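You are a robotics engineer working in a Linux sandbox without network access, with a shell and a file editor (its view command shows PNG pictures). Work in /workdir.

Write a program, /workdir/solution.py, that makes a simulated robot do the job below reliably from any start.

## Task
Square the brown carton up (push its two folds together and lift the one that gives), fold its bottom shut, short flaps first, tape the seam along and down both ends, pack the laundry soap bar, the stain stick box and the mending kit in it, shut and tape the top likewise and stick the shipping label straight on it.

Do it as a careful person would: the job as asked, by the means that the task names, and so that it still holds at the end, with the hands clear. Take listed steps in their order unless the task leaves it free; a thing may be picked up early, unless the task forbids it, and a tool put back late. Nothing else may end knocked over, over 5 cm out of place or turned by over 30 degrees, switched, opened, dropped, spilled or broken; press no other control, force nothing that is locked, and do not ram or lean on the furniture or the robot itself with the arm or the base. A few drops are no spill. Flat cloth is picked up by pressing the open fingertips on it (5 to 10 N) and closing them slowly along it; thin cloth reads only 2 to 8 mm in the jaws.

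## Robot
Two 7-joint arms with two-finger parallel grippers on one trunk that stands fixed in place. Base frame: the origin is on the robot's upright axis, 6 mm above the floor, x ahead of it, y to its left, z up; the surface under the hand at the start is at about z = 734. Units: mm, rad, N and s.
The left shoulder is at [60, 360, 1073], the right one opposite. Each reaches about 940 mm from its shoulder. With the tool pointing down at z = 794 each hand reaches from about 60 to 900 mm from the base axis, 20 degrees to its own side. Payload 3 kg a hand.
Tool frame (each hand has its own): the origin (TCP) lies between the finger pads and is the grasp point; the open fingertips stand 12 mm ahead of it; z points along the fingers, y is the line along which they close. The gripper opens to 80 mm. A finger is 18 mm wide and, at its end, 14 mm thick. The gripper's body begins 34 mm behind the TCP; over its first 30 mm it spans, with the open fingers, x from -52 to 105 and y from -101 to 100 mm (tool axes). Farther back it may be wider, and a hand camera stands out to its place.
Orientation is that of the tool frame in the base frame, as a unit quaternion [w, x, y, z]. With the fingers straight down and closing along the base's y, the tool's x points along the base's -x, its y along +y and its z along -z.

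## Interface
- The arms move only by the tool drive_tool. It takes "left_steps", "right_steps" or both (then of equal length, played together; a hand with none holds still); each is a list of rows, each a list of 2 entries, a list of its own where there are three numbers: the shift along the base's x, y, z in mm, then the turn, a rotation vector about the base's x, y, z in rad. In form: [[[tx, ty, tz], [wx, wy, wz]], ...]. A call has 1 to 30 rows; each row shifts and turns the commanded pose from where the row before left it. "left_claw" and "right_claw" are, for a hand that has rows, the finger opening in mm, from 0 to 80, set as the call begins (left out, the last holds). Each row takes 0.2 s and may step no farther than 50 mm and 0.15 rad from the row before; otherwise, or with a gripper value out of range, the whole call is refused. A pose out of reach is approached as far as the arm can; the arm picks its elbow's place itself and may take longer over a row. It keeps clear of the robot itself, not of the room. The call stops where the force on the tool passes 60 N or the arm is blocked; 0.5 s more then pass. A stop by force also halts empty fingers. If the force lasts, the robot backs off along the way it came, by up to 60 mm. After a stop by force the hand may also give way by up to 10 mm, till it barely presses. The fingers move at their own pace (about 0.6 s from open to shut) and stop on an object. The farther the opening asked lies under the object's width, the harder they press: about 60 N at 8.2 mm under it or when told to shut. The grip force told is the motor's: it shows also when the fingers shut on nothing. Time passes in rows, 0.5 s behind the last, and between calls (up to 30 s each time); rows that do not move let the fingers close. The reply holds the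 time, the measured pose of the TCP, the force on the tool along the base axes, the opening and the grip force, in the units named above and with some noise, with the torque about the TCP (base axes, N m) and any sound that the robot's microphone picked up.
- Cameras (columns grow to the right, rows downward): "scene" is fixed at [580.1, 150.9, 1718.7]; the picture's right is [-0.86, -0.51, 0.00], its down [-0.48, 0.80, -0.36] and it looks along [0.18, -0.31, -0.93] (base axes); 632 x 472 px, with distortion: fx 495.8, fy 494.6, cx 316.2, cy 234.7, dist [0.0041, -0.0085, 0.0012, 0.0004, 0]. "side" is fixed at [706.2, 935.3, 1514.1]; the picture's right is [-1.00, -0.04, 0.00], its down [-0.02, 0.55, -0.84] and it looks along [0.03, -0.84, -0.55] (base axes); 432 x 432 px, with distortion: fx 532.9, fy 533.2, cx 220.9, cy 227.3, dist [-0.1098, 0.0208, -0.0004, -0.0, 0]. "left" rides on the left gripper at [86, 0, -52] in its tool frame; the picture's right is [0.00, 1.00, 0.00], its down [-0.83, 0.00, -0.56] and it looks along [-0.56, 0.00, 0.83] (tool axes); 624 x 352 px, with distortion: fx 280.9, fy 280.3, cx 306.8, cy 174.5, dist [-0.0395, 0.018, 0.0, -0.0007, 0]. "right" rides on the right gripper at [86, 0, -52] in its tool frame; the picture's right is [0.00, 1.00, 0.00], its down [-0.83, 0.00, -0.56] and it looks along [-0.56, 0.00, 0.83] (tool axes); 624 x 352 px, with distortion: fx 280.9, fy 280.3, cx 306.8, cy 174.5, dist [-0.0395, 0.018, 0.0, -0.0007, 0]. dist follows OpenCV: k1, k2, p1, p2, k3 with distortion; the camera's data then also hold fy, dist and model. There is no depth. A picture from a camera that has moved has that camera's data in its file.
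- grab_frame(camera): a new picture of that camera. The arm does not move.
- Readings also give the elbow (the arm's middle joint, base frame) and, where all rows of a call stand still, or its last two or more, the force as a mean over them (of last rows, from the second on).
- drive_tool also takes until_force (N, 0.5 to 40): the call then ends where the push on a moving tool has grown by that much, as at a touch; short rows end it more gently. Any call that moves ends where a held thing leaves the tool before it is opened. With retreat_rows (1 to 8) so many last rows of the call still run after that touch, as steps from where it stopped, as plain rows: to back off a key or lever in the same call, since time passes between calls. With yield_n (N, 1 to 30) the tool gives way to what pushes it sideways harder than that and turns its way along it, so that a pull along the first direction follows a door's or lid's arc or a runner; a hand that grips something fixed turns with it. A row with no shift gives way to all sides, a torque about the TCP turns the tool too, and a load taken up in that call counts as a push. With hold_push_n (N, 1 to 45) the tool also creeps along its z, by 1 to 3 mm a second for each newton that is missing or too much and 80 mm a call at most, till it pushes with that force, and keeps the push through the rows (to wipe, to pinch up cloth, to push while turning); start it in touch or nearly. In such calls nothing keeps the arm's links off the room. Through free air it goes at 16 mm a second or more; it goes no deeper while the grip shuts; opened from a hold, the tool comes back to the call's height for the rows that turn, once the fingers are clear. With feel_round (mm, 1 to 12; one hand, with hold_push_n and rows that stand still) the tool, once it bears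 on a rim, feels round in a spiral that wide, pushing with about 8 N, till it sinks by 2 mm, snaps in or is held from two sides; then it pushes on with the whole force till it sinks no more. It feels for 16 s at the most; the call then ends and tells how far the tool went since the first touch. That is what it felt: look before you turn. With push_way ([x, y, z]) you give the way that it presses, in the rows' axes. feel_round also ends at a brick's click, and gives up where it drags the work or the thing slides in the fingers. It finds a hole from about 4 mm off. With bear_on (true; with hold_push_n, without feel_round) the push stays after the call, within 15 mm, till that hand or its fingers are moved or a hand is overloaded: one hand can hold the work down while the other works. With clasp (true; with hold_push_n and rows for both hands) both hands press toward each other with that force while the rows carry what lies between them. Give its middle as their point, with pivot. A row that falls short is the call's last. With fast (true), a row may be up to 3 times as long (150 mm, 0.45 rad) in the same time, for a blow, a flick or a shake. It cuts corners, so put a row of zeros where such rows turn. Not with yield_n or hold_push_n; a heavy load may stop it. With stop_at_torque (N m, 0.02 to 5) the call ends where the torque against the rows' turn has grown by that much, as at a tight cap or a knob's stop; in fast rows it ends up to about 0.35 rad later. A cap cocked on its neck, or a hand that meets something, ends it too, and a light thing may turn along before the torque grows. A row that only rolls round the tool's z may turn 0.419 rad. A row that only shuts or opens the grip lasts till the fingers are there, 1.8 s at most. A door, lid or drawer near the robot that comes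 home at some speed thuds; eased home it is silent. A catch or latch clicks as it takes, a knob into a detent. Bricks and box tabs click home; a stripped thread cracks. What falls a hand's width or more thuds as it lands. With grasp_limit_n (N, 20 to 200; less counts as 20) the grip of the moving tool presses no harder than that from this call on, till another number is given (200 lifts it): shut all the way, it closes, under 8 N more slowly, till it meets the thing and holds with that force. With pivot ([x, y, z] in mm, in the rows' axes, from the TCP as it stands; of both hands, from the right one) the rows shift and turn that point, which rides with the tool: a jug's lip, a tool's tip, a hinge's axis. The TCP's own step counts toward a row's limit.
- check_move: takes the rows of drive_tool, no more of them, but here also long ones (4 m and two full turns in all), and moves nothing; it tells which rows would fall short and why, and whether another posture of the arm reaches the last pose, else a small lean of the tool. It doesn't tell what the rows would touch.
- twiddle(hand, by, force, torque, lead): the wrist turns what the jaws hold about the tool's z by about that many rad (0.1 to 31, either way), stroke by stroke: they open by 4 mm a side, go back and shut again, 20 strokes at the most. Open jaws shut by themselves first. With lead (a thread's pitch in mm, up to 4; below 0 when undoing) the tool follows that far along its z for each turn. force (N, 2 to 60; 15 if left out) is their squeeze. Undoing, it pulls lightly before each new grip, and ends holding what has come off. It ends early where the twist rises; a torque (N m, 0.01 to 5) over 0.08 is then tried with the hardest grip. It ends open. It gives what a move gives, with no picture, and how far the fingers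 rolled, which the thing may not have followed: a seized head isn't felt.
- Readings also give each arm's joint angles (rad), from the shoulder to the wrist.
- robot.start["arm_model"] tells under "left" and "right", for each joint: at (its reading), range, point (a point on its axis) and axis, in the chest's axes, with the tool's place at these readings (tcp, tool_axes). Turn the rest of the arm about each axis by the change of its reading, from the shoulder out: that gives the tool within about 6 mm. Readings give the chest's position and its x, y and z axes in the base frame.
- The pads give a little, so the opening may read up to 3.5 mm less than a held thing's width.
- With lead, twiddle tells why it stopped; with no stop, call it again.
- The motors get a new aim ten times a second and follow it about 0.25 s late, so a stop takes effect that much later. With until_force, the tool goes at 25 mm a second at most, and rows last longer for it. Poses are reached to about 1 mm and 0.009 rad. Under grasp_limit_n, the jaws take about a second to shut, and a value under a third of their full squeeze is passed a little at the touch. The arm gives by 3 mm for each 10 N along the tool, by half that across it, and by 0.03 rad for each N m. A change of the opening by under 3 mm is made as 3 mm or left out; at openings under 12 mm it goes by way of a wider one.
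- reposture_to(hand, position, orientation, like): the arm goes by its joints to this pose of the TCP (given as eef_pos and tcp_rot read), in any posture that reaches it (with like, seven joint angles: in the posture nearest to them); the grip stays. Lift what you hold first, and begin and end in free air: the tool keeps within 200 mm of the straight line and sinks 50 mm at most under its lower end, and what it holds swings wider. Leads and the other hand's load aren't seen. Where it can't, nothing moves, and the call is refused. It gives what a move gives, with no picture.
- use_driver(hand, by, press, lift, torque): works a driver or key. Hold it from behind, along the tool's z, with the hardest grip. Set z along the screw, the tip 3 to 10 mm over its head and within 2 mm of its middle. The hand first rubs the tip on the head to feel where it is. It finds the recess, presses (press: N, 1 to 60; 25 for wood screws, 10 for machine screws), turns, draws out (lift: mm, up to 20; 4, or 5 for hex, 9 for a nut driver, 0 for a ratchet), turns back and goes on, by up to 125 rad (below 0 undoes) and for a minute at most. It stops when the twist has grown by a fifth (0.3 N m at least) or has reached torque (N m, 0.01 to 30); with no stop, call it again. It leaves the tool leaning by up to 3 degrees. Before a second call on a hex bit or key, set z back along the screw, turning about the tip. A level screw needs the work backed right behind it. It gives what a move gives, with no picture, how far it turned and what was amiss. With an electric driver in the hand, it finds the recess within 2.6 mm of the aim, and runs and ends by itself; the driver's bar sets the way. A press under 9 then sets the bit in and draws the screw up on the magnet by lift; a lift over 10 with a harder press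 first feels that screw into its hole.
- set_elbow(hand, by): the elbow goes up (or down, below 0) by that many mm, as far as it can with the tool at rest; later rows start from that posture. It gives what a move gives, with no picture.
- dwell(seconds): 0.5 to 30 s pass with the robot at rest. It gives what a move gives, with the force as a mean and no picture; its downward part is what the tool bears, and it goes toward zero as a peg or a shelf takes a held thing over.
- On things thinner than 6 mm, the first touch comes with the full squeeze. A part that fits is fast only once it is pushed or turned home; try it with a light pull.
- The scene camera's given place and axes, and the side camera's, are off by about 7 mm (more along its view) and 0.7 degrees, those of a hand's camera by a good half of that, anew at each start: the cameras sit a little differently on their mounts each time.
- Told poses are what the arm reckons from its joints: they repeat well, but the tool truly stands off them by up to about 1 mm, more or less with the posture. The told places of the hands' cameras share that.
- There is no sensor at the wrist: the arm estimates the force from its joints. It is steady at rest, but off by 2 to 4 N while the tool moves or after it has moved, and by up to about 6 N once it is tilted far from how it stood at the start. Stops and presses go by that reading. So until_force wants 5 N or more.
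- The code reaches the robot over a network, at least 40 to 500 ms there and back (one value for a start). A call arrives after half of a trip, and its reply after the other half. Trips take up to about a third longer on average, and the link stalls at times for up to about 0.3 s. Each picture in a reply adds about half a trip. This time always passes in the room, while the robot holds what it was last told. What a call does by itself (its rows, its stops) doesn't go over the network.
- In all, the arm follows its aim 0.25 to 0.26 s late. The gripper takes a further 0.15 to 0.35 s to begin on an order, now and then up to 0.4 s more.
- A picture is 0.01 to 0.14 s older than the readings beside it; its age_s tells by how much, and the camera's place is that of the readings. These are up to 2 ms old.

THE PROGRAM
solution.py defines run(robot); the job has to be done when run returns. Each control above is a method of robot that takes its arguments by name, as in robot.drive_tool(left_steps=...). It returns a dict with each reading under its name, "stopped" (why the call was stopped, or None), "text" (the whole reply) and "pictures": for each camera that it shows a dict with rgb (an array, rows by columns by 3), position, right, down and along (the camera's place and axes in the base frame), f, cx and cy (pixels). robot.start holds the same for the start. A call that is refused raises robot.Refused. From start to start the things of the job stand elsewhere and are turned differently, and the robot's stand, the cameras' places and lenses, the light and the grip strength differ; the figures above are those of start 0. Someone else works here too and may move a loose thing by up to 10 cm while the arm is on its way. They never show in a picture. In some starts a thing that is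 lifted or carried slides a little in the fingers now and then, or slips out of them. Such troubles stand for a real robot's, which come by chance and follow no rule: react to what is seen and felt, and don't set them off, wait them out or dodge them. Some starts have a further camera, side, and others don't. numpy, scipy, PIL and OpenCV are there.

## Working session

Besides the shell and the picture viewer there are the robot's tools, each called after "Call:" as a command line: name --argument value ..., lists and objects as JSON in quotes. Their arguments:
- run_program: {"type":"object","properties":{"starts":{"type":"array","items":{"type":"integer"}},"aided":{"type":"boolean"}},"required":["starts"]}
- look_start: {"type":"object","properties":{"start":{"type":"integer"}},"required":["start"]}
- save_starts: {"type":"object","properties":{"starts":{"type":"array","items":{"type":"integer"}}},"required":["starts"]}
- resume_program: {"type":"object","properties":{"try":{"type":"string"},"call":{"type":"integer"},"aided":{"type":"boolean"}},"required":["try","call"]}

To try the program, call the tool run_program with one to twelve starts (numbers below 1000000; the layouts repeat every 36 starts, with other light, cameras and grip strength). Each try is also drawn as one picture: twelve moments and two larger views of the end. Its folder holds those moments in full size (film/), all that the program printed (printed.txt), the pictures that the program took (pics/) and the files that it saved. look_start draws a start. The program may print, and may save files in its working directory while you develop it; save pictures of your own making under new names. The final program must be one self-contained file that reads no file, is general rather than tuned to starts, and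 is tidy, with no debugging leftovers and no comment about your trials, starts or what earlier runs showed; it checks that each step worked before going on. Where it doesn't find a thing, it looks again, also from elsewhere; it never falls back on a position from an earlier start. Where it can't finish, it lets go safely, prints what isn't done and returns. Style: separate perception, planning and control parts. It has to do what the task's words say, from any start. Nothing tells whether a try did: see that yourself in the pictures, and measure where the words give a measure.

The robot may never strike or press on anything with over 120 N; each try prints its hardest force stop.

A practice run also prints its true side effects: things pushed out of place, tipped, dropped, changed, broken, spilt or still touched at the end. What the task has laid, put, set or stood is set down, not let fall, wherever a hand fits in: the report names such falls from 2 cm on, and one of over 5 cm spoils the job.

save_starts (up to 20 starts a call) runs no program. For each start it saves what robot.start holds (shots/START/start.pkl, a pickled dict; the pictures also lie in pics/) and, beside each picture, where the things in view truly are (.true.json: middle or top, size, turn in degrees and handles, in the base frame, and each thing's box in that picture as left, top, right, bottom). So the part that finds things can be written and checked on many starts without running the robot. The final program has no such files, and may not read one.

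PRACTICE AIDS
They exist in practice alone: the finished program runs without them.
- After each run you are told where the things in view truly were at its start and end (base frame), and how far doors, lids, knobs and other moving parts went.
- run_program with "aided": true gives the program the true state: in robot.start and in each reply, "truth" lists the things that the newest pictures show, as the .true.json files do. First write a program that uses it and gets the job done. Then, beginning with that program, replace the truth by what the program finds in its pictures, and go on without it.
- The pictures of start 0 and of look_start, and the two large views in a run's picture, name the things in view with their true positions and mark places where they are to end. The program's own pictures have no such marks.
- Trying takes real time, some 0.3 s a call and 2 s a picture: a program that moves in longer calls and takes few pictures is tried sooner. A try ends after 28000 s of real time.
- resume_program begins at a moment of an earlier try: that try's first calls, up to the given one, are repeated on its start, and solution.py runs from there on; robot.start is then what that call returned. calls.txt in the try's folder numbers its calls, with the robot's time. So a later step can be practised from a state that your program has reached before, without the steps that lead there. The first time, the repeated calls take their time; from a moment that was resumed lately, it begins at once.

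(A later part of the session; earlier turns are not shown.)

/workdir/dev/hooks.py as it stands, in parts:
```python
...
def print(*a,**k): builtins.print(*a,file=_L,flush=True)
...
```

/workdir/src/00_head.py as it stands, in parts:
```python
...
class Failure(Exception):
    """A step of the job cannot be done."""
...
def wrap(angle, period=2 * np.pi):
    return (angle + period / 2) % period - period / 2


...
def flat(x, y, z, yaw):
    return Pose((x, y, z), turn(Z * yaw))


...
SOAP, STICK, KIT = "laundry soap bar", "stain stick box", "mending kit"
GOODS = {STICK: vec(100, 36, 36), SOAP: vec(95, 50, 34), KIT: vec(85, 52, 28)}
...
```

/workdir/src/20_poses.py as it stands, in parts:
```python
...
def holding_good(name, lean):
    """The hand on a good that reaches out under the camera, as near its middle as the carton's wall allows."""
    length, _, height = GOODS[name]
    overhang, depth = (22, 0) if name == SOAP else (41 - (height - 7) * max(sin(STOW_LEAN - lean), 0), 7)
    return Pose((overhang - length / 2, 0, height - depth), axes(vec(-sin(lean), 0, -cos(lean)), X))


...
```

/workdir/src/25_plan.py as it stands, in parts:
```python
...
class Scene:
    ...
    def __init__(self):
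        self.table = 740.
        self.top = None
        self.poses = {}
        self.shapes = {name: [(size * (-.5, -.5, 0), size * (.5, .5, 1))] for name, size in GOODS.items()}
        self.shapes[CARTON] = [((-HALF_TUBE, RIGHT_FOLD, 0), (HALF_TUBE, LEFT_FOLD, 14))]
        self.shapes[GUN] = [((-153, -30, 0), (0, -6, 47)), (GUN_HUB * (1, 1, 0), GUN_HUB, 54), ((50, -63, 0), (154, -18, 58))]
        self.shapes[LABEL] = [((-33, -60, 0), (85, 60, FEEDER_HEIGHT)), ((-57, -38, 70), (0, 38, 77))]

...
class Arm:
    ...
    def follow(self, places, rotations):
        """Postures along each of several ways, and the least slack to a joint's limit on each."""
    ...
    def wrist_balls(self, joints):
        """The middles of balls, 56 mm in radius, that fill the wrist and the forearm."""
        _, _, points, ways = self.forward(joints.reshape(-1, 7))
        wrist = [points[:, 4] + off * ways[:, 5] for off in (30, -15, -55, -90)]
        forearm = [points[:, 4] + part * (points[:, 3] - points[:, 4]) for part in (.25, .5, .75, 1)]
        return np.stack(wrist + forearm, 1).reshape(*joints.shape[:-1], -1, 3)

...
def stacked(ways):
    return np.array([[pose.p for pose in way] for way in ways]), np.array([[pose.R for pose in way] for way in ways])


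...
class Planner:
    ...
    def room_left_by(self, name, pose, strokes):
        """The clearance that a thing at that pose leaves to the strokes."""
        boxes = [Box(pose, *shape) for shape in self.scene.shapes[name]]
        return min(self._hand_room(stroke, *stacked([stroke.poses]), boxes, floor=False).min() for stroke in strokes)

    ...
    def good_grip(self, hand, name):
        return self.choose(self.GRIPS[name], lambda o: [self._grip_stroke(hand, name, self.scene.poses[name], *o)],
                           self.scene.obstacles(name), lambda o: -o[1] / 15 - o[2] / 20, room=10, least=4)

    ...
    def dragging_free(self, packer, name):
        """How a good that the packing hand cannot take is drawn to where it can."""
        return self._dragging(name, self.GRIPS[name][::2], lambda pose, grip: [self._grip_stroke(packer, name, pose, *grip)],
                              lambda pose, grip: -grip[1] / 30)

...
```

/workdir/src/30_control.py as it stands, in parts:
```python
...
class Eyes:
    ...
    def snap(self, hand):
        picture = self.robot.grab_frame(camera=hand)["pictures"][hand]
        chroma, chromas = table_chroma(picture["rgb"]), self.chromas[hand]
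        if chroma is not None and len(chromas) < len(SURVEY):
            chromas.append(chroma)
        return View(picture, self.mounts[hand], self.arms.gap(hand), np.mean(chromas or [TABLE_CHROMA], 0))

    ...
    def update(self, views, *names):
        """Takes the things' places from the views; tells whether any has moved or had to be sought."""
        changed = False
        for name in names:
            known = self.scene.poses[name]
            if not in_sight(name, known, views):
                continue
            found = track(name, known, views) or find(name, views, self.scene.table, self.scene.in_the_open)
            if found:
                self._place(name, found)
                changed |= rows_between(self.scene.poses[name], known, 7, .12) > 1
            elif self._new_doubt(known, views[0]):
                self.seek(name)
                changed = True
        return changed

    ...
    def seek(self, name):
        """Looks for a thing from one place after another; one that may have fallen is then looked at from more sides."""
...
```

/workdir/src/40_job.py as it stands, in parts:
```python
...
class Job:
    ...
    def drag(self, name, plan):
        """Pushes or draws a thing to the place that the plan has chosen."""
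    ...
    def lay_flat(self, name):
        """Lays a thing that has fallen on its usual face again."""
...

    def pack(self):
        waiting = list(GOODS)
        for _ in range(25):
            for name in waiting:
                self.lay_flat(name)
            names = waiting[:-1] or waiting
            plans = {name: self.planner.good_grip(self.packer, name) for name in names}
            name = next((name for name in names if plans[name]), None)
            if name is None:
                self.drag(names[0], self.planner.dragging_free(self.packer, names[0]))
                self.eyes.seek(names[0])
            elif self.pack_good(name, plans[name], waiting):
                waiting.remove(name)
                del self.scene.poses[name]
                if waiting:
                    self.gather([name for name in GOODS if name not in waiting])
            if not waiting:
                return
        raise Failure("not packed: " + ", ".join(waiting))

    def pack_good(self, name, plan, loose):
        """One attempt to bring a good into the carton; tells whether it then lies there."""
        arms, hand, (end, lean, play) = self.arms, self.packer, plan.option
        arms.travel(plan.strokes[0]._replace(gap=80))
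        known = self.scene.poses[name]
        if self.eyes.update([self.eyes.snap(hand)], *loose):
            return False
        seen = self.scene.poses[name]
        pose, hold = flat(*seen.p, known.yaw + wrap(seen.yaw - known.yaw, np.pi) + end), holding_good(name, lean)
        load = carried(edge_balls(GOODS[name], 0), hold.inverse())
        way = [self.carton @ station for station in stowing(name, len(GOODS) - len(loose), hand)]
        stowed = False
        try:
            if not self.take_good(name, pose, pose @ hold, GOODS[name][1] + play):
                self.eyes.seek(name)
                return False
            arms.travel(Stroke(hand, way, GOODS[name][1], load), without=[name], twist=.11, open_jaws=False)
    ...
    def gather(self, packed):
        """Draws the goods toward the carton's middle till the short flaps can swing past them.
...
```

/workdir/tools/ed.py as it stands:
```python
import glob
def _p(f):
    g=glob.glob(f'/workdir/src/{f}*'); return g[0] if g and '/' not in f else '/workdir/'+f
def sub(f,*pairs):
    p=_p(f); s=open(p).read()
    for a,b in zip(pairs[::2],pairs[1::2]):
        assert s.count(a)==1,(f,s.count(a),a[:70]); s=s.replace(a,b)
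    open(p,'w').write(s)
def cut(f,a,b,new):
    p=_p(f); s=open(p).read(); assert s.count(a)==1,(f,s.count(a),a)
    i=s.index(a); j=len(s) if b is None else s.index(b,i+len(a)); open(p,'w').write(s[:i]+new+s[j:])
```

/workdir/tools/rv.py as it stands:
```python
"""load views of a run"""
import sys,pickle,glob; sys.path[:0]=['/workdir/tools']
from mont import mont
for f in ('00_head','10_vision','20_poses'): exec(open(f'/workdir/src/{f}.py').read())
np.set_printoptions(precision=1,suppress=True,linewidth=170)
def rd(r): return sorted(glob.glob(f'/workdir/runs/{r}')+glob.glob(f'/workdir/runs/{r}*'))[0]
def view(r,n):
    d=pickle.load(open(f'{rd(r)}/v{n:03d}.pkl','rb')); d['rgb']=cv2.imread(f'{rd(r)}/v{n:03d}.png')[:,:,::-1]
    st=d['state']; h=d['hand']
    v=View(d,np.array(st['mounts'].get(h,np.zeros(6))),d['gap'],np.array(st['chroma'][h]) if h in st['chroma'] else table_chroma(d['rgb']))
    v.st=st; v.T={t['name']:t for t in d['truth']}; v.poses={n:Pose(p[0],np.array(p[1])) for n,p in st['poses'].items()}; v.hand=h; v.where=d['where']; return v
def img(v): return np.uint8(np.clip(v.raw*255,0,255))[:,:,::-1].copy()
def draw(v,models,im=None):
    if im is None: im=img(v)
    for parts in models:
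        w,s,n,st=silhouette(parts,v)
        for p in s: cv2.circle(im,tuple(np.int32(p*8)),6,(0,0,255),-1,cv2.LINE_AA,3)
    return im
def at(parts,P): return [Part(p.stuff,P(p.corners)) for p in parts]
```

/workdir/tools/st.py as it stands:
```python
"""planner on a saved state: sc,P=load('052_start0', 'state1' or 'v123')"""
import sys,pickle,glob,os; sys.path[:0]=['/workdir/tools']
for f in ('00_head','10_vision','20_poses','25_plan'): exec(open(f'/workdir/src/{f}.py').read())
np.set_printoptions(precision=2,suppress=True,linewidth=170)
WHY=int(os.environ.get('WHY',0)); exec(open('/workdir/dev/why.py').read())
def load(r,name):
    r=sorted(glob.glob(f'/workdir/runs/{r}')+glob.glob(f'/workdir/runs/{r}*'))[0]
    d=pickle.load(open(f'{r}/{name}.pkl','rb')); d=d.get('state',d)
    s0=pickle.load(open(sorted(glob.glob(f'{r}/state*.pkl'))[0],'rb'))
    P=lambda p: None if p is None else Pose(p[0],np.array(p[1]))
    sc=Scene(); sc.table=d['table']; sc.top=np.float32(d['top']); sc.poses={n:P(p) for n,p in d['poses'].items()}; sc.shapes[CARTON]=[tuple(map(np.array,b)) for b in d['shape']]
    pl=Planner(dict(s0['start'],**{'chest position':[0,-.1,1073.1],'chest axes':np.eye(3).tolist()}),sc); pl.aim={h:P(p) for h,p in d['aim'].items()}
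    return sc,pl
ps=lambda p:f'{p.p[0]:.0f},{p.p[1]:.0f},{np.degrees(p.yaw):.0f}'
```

```bash
cd /workdir && ./py -c "
from st import *
sc,P=load('108_start2022','v365'); print({n:ps(p) for n,p in sc.poses.items()}, sc.table)
q=P.good_grip('left',KIT); s=q.strokes[0]; p=s.poses[-1]; print(p.p,p.R)
for n in sc.poses:
    if n!=KIT: print(n,P.room_left_by(n,sc.poses[n],[s]))
post,sl=P.arms['left'].follow(*stacked([s.poses])); print(post[0,-1],sl); print(P.arms['left'].wrist_balls(post)[0,-1])
"; grep "^\[35[012]\]\|^\[38[01]\]" runs/108_start2022/log.txt | cut -c1-140; sed -n 420,432p runs/108_start2027/log.txt | cut -c1-220
```

```text
{'instruction board': '1008,-180,-4', 'tape gun': '713,-507,6', 'shipping label': '882,174,-4', 'mending kit': '719,203,86', 'carton': '633,-114,90'} 743.6754031035617
[718.95 201.49 764.68] [[ 0.06  1.   -0.01]
 [ 0.98 -0.06 -0.21]
 [-0.21  0.   -0.98]]
[350] 769s jaws<_exact_gap  |l 720,202,830 F-2,-1,1 g71.3 q-0.1,0.7,0.3,1.7,0.0,0.7,-1.5
[351] 770s take_good<pack_good  |l 720,202,788 F-0,0,2 g71.3 q-0.1,0.8,0.3,1.7,0.0,0.7,-1.5
[352] 772s take_good<pack_good  |l 720,202,781 F0,-0,1 g71.3 q-0.0,0.8,0.3,1.7,0.0,0.6,-1.5 stopped in row 3 (left hand): the force on the t
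[380] 819s take_good<pack_good  |l 721,201,788 F1,0,2 g70.4 q-0.0,0.8,0.3,1.7,0.0,0.7,-1.5
[381] 820s take_good<pack_good  |l 721,201,783 F-0,0,2 g70.4 q-0.0,0.8,0.3,1.7,0.0,0.7,-1.5 stopped in row 3 (left hand): the force on the t
[34] 79s _cross<travel  |l 519,40,868 F-0,0,-1 g36.4 q0.3,0.3,0.3,2.2,0.1,0.5,-1.0 |r 541,-358,884 F-0,-0,1 g79.7 q0.4,0.2,-0.4,2.4,0.5,0.7,-0.5
[35] 81s travel<square_up  |l 519,40,868 F-0,1,-1 g36.4 q0.3,0.3,0.3,2.3,0.1,0.5,-1.0 |r 541,-358,884 F-0,0,1 g79.7 q0.4,0.2,-0.4,2.4,0.5,0.7,-0.5
[36] snap<square_up PIC left carto:527,-98,746/-86 soap:576,127,761/-13 stick:504,231,762/4 kit:605,246,758/79 label:716,220,819/-86 tape:658,-476,773/14 feede:742,222,782/-86 bw=178 lw=2
[37] snap<square_up PIC right carto:527,-98,746/-86 soap:576,127,761/-13 stick:504,231,762/4 kit:605,246,758/79 label:716,220,819/-86 tape:658,-476,773/14 feede:742,222,782/-86 bw=178 lw=2
[38] 85s open_out<square_up  |l 519,39,770 F0,1,2 g36.4 q0.4,0.6,0.2,2.2,-0.0,0.3,-1.0 |r 540,-359,786 F0,1,2 g79.7 q0.3,0.4,-0.3,2.4,0.8,0.5,-0.8
[39] 86s open_out<square_up  |l 519,40,758 F-1,0,3 g36.3 q0.4,0.6,0.2,2.2,-0.0,0.3,-1.0 |r 541,-358,774 F1,0,2 g79.7 q0.3,0.5,-0.3,2.3,0.9,0.5,-0.8
[40] 88s open_out<square_up  |l 521,32,758 F-1,21,6 g36.4 q0.4,0.6,0.2,2.2,-0.0,0.3,-0.9 |r 541,-351,775 F1,-18,1 g80.1/2.3 q0.3,0.5,-0.3,2.4,0.8,0.5,-0.8
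[41] 92s open_out<square_up  |l 523,-32,758 F-2,4,1 g36.4 q0.5,0.7,0.2,2.0,-0.0,0.4,-0.8 |r 543,-385,875 F-1,-2,2 g79.9/1.4 q0.3,0.2,-0.4,2.4,0.6,0.7,-0.6 stopped in row 16 (left hand): the force on the tool passed its l
  !! Stopped stopped in row 16 (left hand): the force on the tool passed its limit at 60 N (the reading
[42] 97s open_out<square_up  |l 526,-64,761 F-0,4,-1 g36.4 q0.1,0.9,0.6,2.1,0.1,0.0,-1.1 |r 540,-313,937 F-0,-1,2 g79.7 q0.4,0.0,-0.4,2.4,0.4,0.7,-0.3
[43] 99s set_creases<square_up  |r 541,-311,929 F-4,-7,23 g79.8/1.2 q0.5,0.0,-0.4,2.4,0.1,0.7,-0.1
[44] 102s rack_over<set_creases  |l 525,-38,761 F-2,2,1 g36.4 q-0.0,0.8,0.6,2.1,0.0,0.0,-1.2 |r 539,-249,929 F-3,-0,30 g79.9/2.0 q0.5,0.1,-0.3,2.4,0.1,0.7,0.1
[45] 106s rack_over<set_creases  |l 516,127,931 F-1,1,1 g36.4 q-1.0,0.4,1.4,2.5,0.2,0.4,-1.4Traceback (most recent call last):
  File "<string>", line 6, in <module>
    if n!=KIT: print(n,P.room_left_by(n,sc.poses[n],[s]))
                       ~~~~~~~~~~~~~~^^^^^^^^^^^^^^^^^^^
  File "<string>", line 377, in room_left_by
KeyError: 'instruction board'
```

View /workdir/runs/108_start2022/film.png

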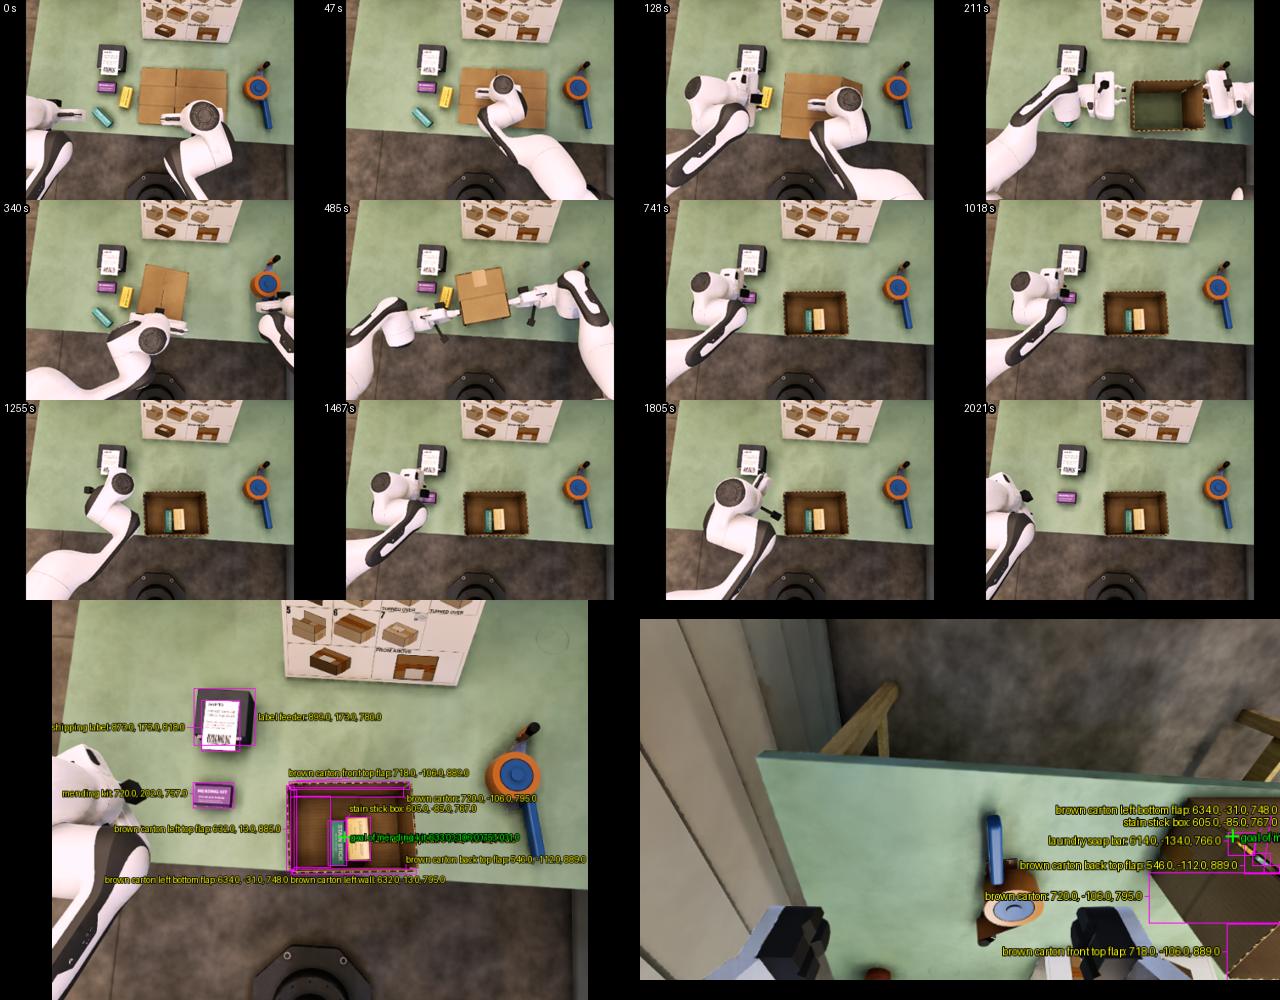

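```bash
cd /workdir && grep -H "^\[.*passed its limit" runs/09*/log.txt runs/10*/log.txt | sed 's/ q[-0-9.,]*//g; s/ g[0-9./]*//g; s/the force on the tool passed its limit//; s/(the read.*//; s/log.txt://' | cut -c6-190; cat tools/sv.py | head -30; grep -H "find shipping label" runs/108*/log.txt | cut -c15-19,50- | paste - - 
```

```text
091_start27/[630] 1621s travel<smooth_label  |r 737,-52,1004 F0,-2,3 right hand out of reach, approached as far as the arm can: row 6 (row 6: the arm would meet the other arm; short by 
093_start57/[404] 920s drag<pack  |l 566,16,783 F0,1,0 stopped in row 3 (left hand):  at 60 N 
102_start43/[394] 948s roll<run_tape  |r 758,-387,977 F-0,1,-7 the right upper arm leant on something, up to 41 N stopped in row 9 (left hand):  at 148 N 
102_start67/[58] 120s open_out<square_up  |l 503,-160,757 F-1,3,1 |r 594,-518,848 F2,-4,1 stopped in row 12 (left hand):  at 60 N 
103_start72/[674] 1602s fold_long_flaps  |l 691,-27,859 F-0,4,4 |r 679,-105,885 F0,-4,8 stopped in row 10 (right hand):  at 68 N 
104_start82/[519] 1289s fold_long_flaps  |l 707,32,903 F4,4,-2 |r 678,-130,918 F-3,-5,5 stopped in row 4 (right hand):  at 72 N 
105_start115/[52] 89s press<_sq  |r 543,-296,760 F0,-0,1 stopped in row 2 (right hand):  at 65 N 
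108_start2027/[41] 92s open_out<square_up  |l 523,-32,758 F-2,4,1 |r 543,-385,875 F-1,-2,2 stopped in row 16 (left hand):  at 60 N 
"""sv.py [globs] -> survey perception redone offline vs truth"""
from rv import *
for f in ('25_plan','30_control'): exec(open(f'/workdir/src/{f}.py').read())
import sys,multiprocessing as mp
cv2.setNumThreads(1)
def one(r):
    ns=[int(f[-7:-4]) for f in sorted(glob.glob(f'/workdir/runs/{r}/v*.png'))][:6]
    e=Eyes.__new__(Eyes); e.scene=sc=Scene(); e.mounts={h:np.zeros(6) for h in HANDS}; ch={h:[] for h in HANDS}; V=[]; T={}
    for n in ns:
        d=pickle.load(open(f'{rd(r)}/v{n:03d}.pkl','rb')); d['rgb']=cv2.imread(f'{rd(r)}/v{n:03d}.png')[:,:,::-1]; h=d['hand']
        c=table_chroma(d['rgb']); ch[h]+=[] if c is None else [c]; T.update({t['name']:t for t in d['truth']})
        V.append(View(d,e.mounts[h],d['gap'],np.mean(ch[h] or [TABLE_CHROMA],0)))
    sc.table=T[SOAP]['centre'][2]-17
    c=[p for p in (find_flat_carton([v],740) for v in V[:2]) if p]
    if not c: return r+' no carton in first views'
    sc.poses[CARTON]=c[-1]; e._take_stock(V,1)
    def err(n,t,off=0,per=np.pi):
        P=sc.poses.get(n); t=T.get(t)
        if P is None: return n[:4]+' NONE'
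        if t is None: return f'{n[:4]} ({P.p[0]:.0f},{P.p[1]:.0f},{np.degrees(P.yaw):.0f})'
        return f"{n[:4]} {P.p[0]-t['centre'][0]:.0f},{P.p[1]-t['centre'][1]:.0f},{np.degrees(wrap(P.yaw-rad(t['yaw']+off),per)):.0f}"
    return ' '.join([r,err(CARTON,'brown carton',90),*[err(n,n) for n in GOODS],err(GUN,'blue tape gun'),err(LABEL,LABEL,90),err(BOARD,''),f"edge {600+sc.overhang(Pose((600,-100,0)),(0,0)):.0f} {sorted(np.int32(cv2.minAreaRect(sc.top)[1]).tolist())} {sc.top[:,1].min():.0f}".replace(", ","x")])
R={}
for g in sys.argv[1:]:
    for r in sorted(glob.glob(f'/workdir/runs/{g}*')):
        fs=sorted(glob.glob(r+'/v*.png'))
        if len(fs)>5 and int(fs[0][-7:-4])<6: R[r.split('start')[1]]=r.split('/')[-1]
with mp.Pool(4) as p: print(*p.map(one,list(R.values())),sep='\n')
2016/el -> 901.1,108.4,-13.3 	2016/el -> 902.3,105.8,-13.5 
2016/el -> 892.6,109.1,-14.1 	2017/el -> 674.9,251.5,-18.9 
2017/el -> 675.8,251.1,-19.0 	2017/el -> 675.6,252.9,-19.6 
2018/el -> 725.0,149.1,-9.3 	2018/el -> 725.8,148.3,-9.5 
2018/el -> 727.3,147.2,-10.0 	2019/el -> 926.1,143.4,18.3 
2019/el -> 926.3,143.1,18.6 	2019/el -> 917.1,138.0,19.7 
2020/el -> 757.5,27.1,-13.3 	2020/el -> 757.0,28.6,-13.2 
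2020/el -> 757.2,27.4,-13.5 	2021/el -> 793.7,153.7,2.9 
2021/el -> 793.5,153.7,2.9 	2021/el -> 794.3,153.8,2.7 
2022/el -> 881.8,175.1,-4.4 	2022/el -> 882.0,174.5,-4.3 
2023/el -> 787.8,2.5,7.4 	2023/el -> 788.8,1.9,7.3 
2023/el -> 787.5,-0.5,7.0 	2024/el -> 730.4,168.5,0.5 
2024/el -> 730.6,168.2,0.5 	2024/el -> 732.2,164.3,0.0 
2025/el -> 837.9,17.8,-4.9 	2025/el -> 838.3,17.4,-5.0 
2025/el -> 836.0,18.9,-5.1 	2026/el -> 811.9,118.0,1.5 
2026/el -> 812.3,118.0,1.4 	2026/el -> 811.9,120.5,1.8 
2027/el -> 717.9,218.5,3.7 	2027/el -> 716.7,219.4,4.0 
2027/el -> 716.0,222.0,3.8 	
```

```bash
cd /workdir && cat > /tmp/e.py <<'E'
from ed import *
sub('25_plan','(-57, -38, 70)','(-65, -40, 70)')
cut('40_job','    def pack(self):','    def pack_good(','''    def pack(self):
        """Packs the goods, the kit last; one that cannot be taken where it lies, or twice was not, is shifted."""
        waiting, misses = list(GOODS), 0
        for _ in range(30):
            for name in waiting:
                self.lay_flat(name)
            names = waiting[:-1] or waiting
            plans = {name: self.planner.good_grip(self.packer, name) for name in names}
            name = next((name for name in names if plans[name]), names[0])
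            moving = (misses >= 2 or not plans[name]) and self.planner.dragging_free(self.packer, name)
            if moving or not plans[name]:
                self.drag(name, moving)
                self.eyes.seek(name)
                misses = 0
            elif self.pack_good(name, plans[name], waiting):
                waiting.remove(name)
                del self.scene.poses[name]
                if not waiting:
                    return
                self.gather([name for name in GOODS if name not in waiting])
                misses = 0
            else:
                misses += 1
        raise Failure("not packed: " + ", ".join(waiting))

''')
sub('40_job','''        known = self.scene.poses[name]
        if self.eyes.update([self.eyes.snap(hand)], *loose):
            return False
        seen = self.scene.poses[name]
        pose, hold = flat(*seen.p, known.yaw + wrap(seen.yaw - known.yaw, np.pi) + end), holding_good(name, lean)
''','''        if self.eyes.update([self.eyes.snap(hand)], *loose):
            return False
        pose, hold = self.scene.poses[name] @ flat(0, 0, 0, end), holding_good(name, lean)
''')
E
./py /tmp/e.py; sed -n '/    def seek/,/def round_carton/p' src/30_control.py; grep -n "LABEL:" src/25_plan.py; for r in 2017:934 2018:528 2018:570 2025:958 2025:1355; do f=runs/108_start${r%:*}/log.txt; n=${r#*:}; sed -n "$((n-3)),$((n-1))p" $f | sed 's/ q[-0-9.,]*//g; s/carto:.*kit:/kit:/' | cut -c1-150; echo; done
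```

```text
    def seek(self, name):
        """Looks for a thing from one place after another; one that may have fallen is then looked at from more sides."""
        scene, hand = self.scene, "right" if name in (GUN, CARTON) else "left"
        middle = scene.poses[name].p if name in scene.poses else scene.poses[CARTON].p + Y * SIDE[hand] * 300
        level = scene.table + (70 if name == GUN else 10)
        if self.arms.gap(hand) <= 3:
            self.arms.jaws(hand, 20)
        for shift, azimuth, pitch, distance in SEARCH:
            views = self.look(vec(*middle[:2] + shift, level), {hand: (azimuth, azimuth / 2, 0)}, pitch, distance)
            found = (find_fallen if name in FALLEN else find)(name, views, scene.table, scene.in_the_open)
            if found and name in FALLEN:
                target = views[0].on_level(views[0].project(found(PARTS[name][0].corners)).mean(0), level)
                for side in (1, -1):
                    views += self.look(target, {hand: side * vec(60, 40, 80, 20)}, 56, 350)
                found = find_fallen(name, views, scene.table, scene.in_the_open)
            if found:
                return self._place(name, found)
        raise Missing(f"the {name} was not found")

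    def round_carton(self, height, hands=HANDS):
[485] 1247s roll<run_tape  |r 412,22,978 F2,1,-2 g22.1/48.0
[486] 1253s roll<run_tape  |r 545,-203,1010 F2,0,-4 g22.1/47.9
[487] 1257s _cross<travel  |r 578,-303,913 F0,-0,0 g0.0/36.3 stopped in row 12 (right hand): the held thing left the tool; the commanded pose is now t

[123] 341s grip_gun<tape  |r 710,-506,762 F-1,-1,-0 g56.0
[124] 344s jaws<grip_gun  |r 709,-505,761 F0,-1,-1 g22.0/43.8
[125] 346s run_tape<tape  |r 710,-505,840 F1,1,-1 g0.0/34.3 stopped in row 5 (right hand): the held thing left the tool; the commanded pose is now the

[159] 419s grip_gun<tape  |r 709,-516,762 F2,1,-1 g55.4
[160] 421s jaws<grip_gun  |r 708,-516,763 F-0,1,-1 g22.0/44.6
[161] 423s run_tape<tape  |r 708,-517,852 F0,-0,0 g0.0/28.6 stopped in row 5 (right hand): the held thing left the tool; the commanded pose is now the

[182] 546s travel<set_down  |r 739,-731,814 F-1,-1,-6 g22.3/22.8
[183] 547s travel<set_down  |r 738,-731,822 F1,-0,-5 g22.3/22.1
[184] 549s set_down<put_gun  |r 742,-735,803 F-4,3,7 g0.0/16.8 stopped in row 4 (right hand): the held thing left the tool; the commanded pose is now 

[533] 1266s roll<run_tape  |r 822,-167,1063 F4,2,-7 g22.3/22.7
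[534] 1268s roll<run_tape  |r 821,-166,1040 F3,2,-5 g22.3/23.1
[535] 1271s roll<run_tape  |r 794,-160,1037 F7,3,-6 g24.4/23.1
```

```bash
cd /workdir && grep -n "(-65, -40, 70)" src/25_plan.py; sed -i 's/(-65, -40, 70), (0, 38, 77)/(-65, -40, 70), (0, 40, 77)/' src/25_plan.py; ./build && cp -r src bak/src_109
```

```text
60:        self.shapes[LABEL] = [((-33, -60, 0), (85, 60, FEEDER_HEIGHT)), ((-65, -40, 70), (0, 38, 77))]
```

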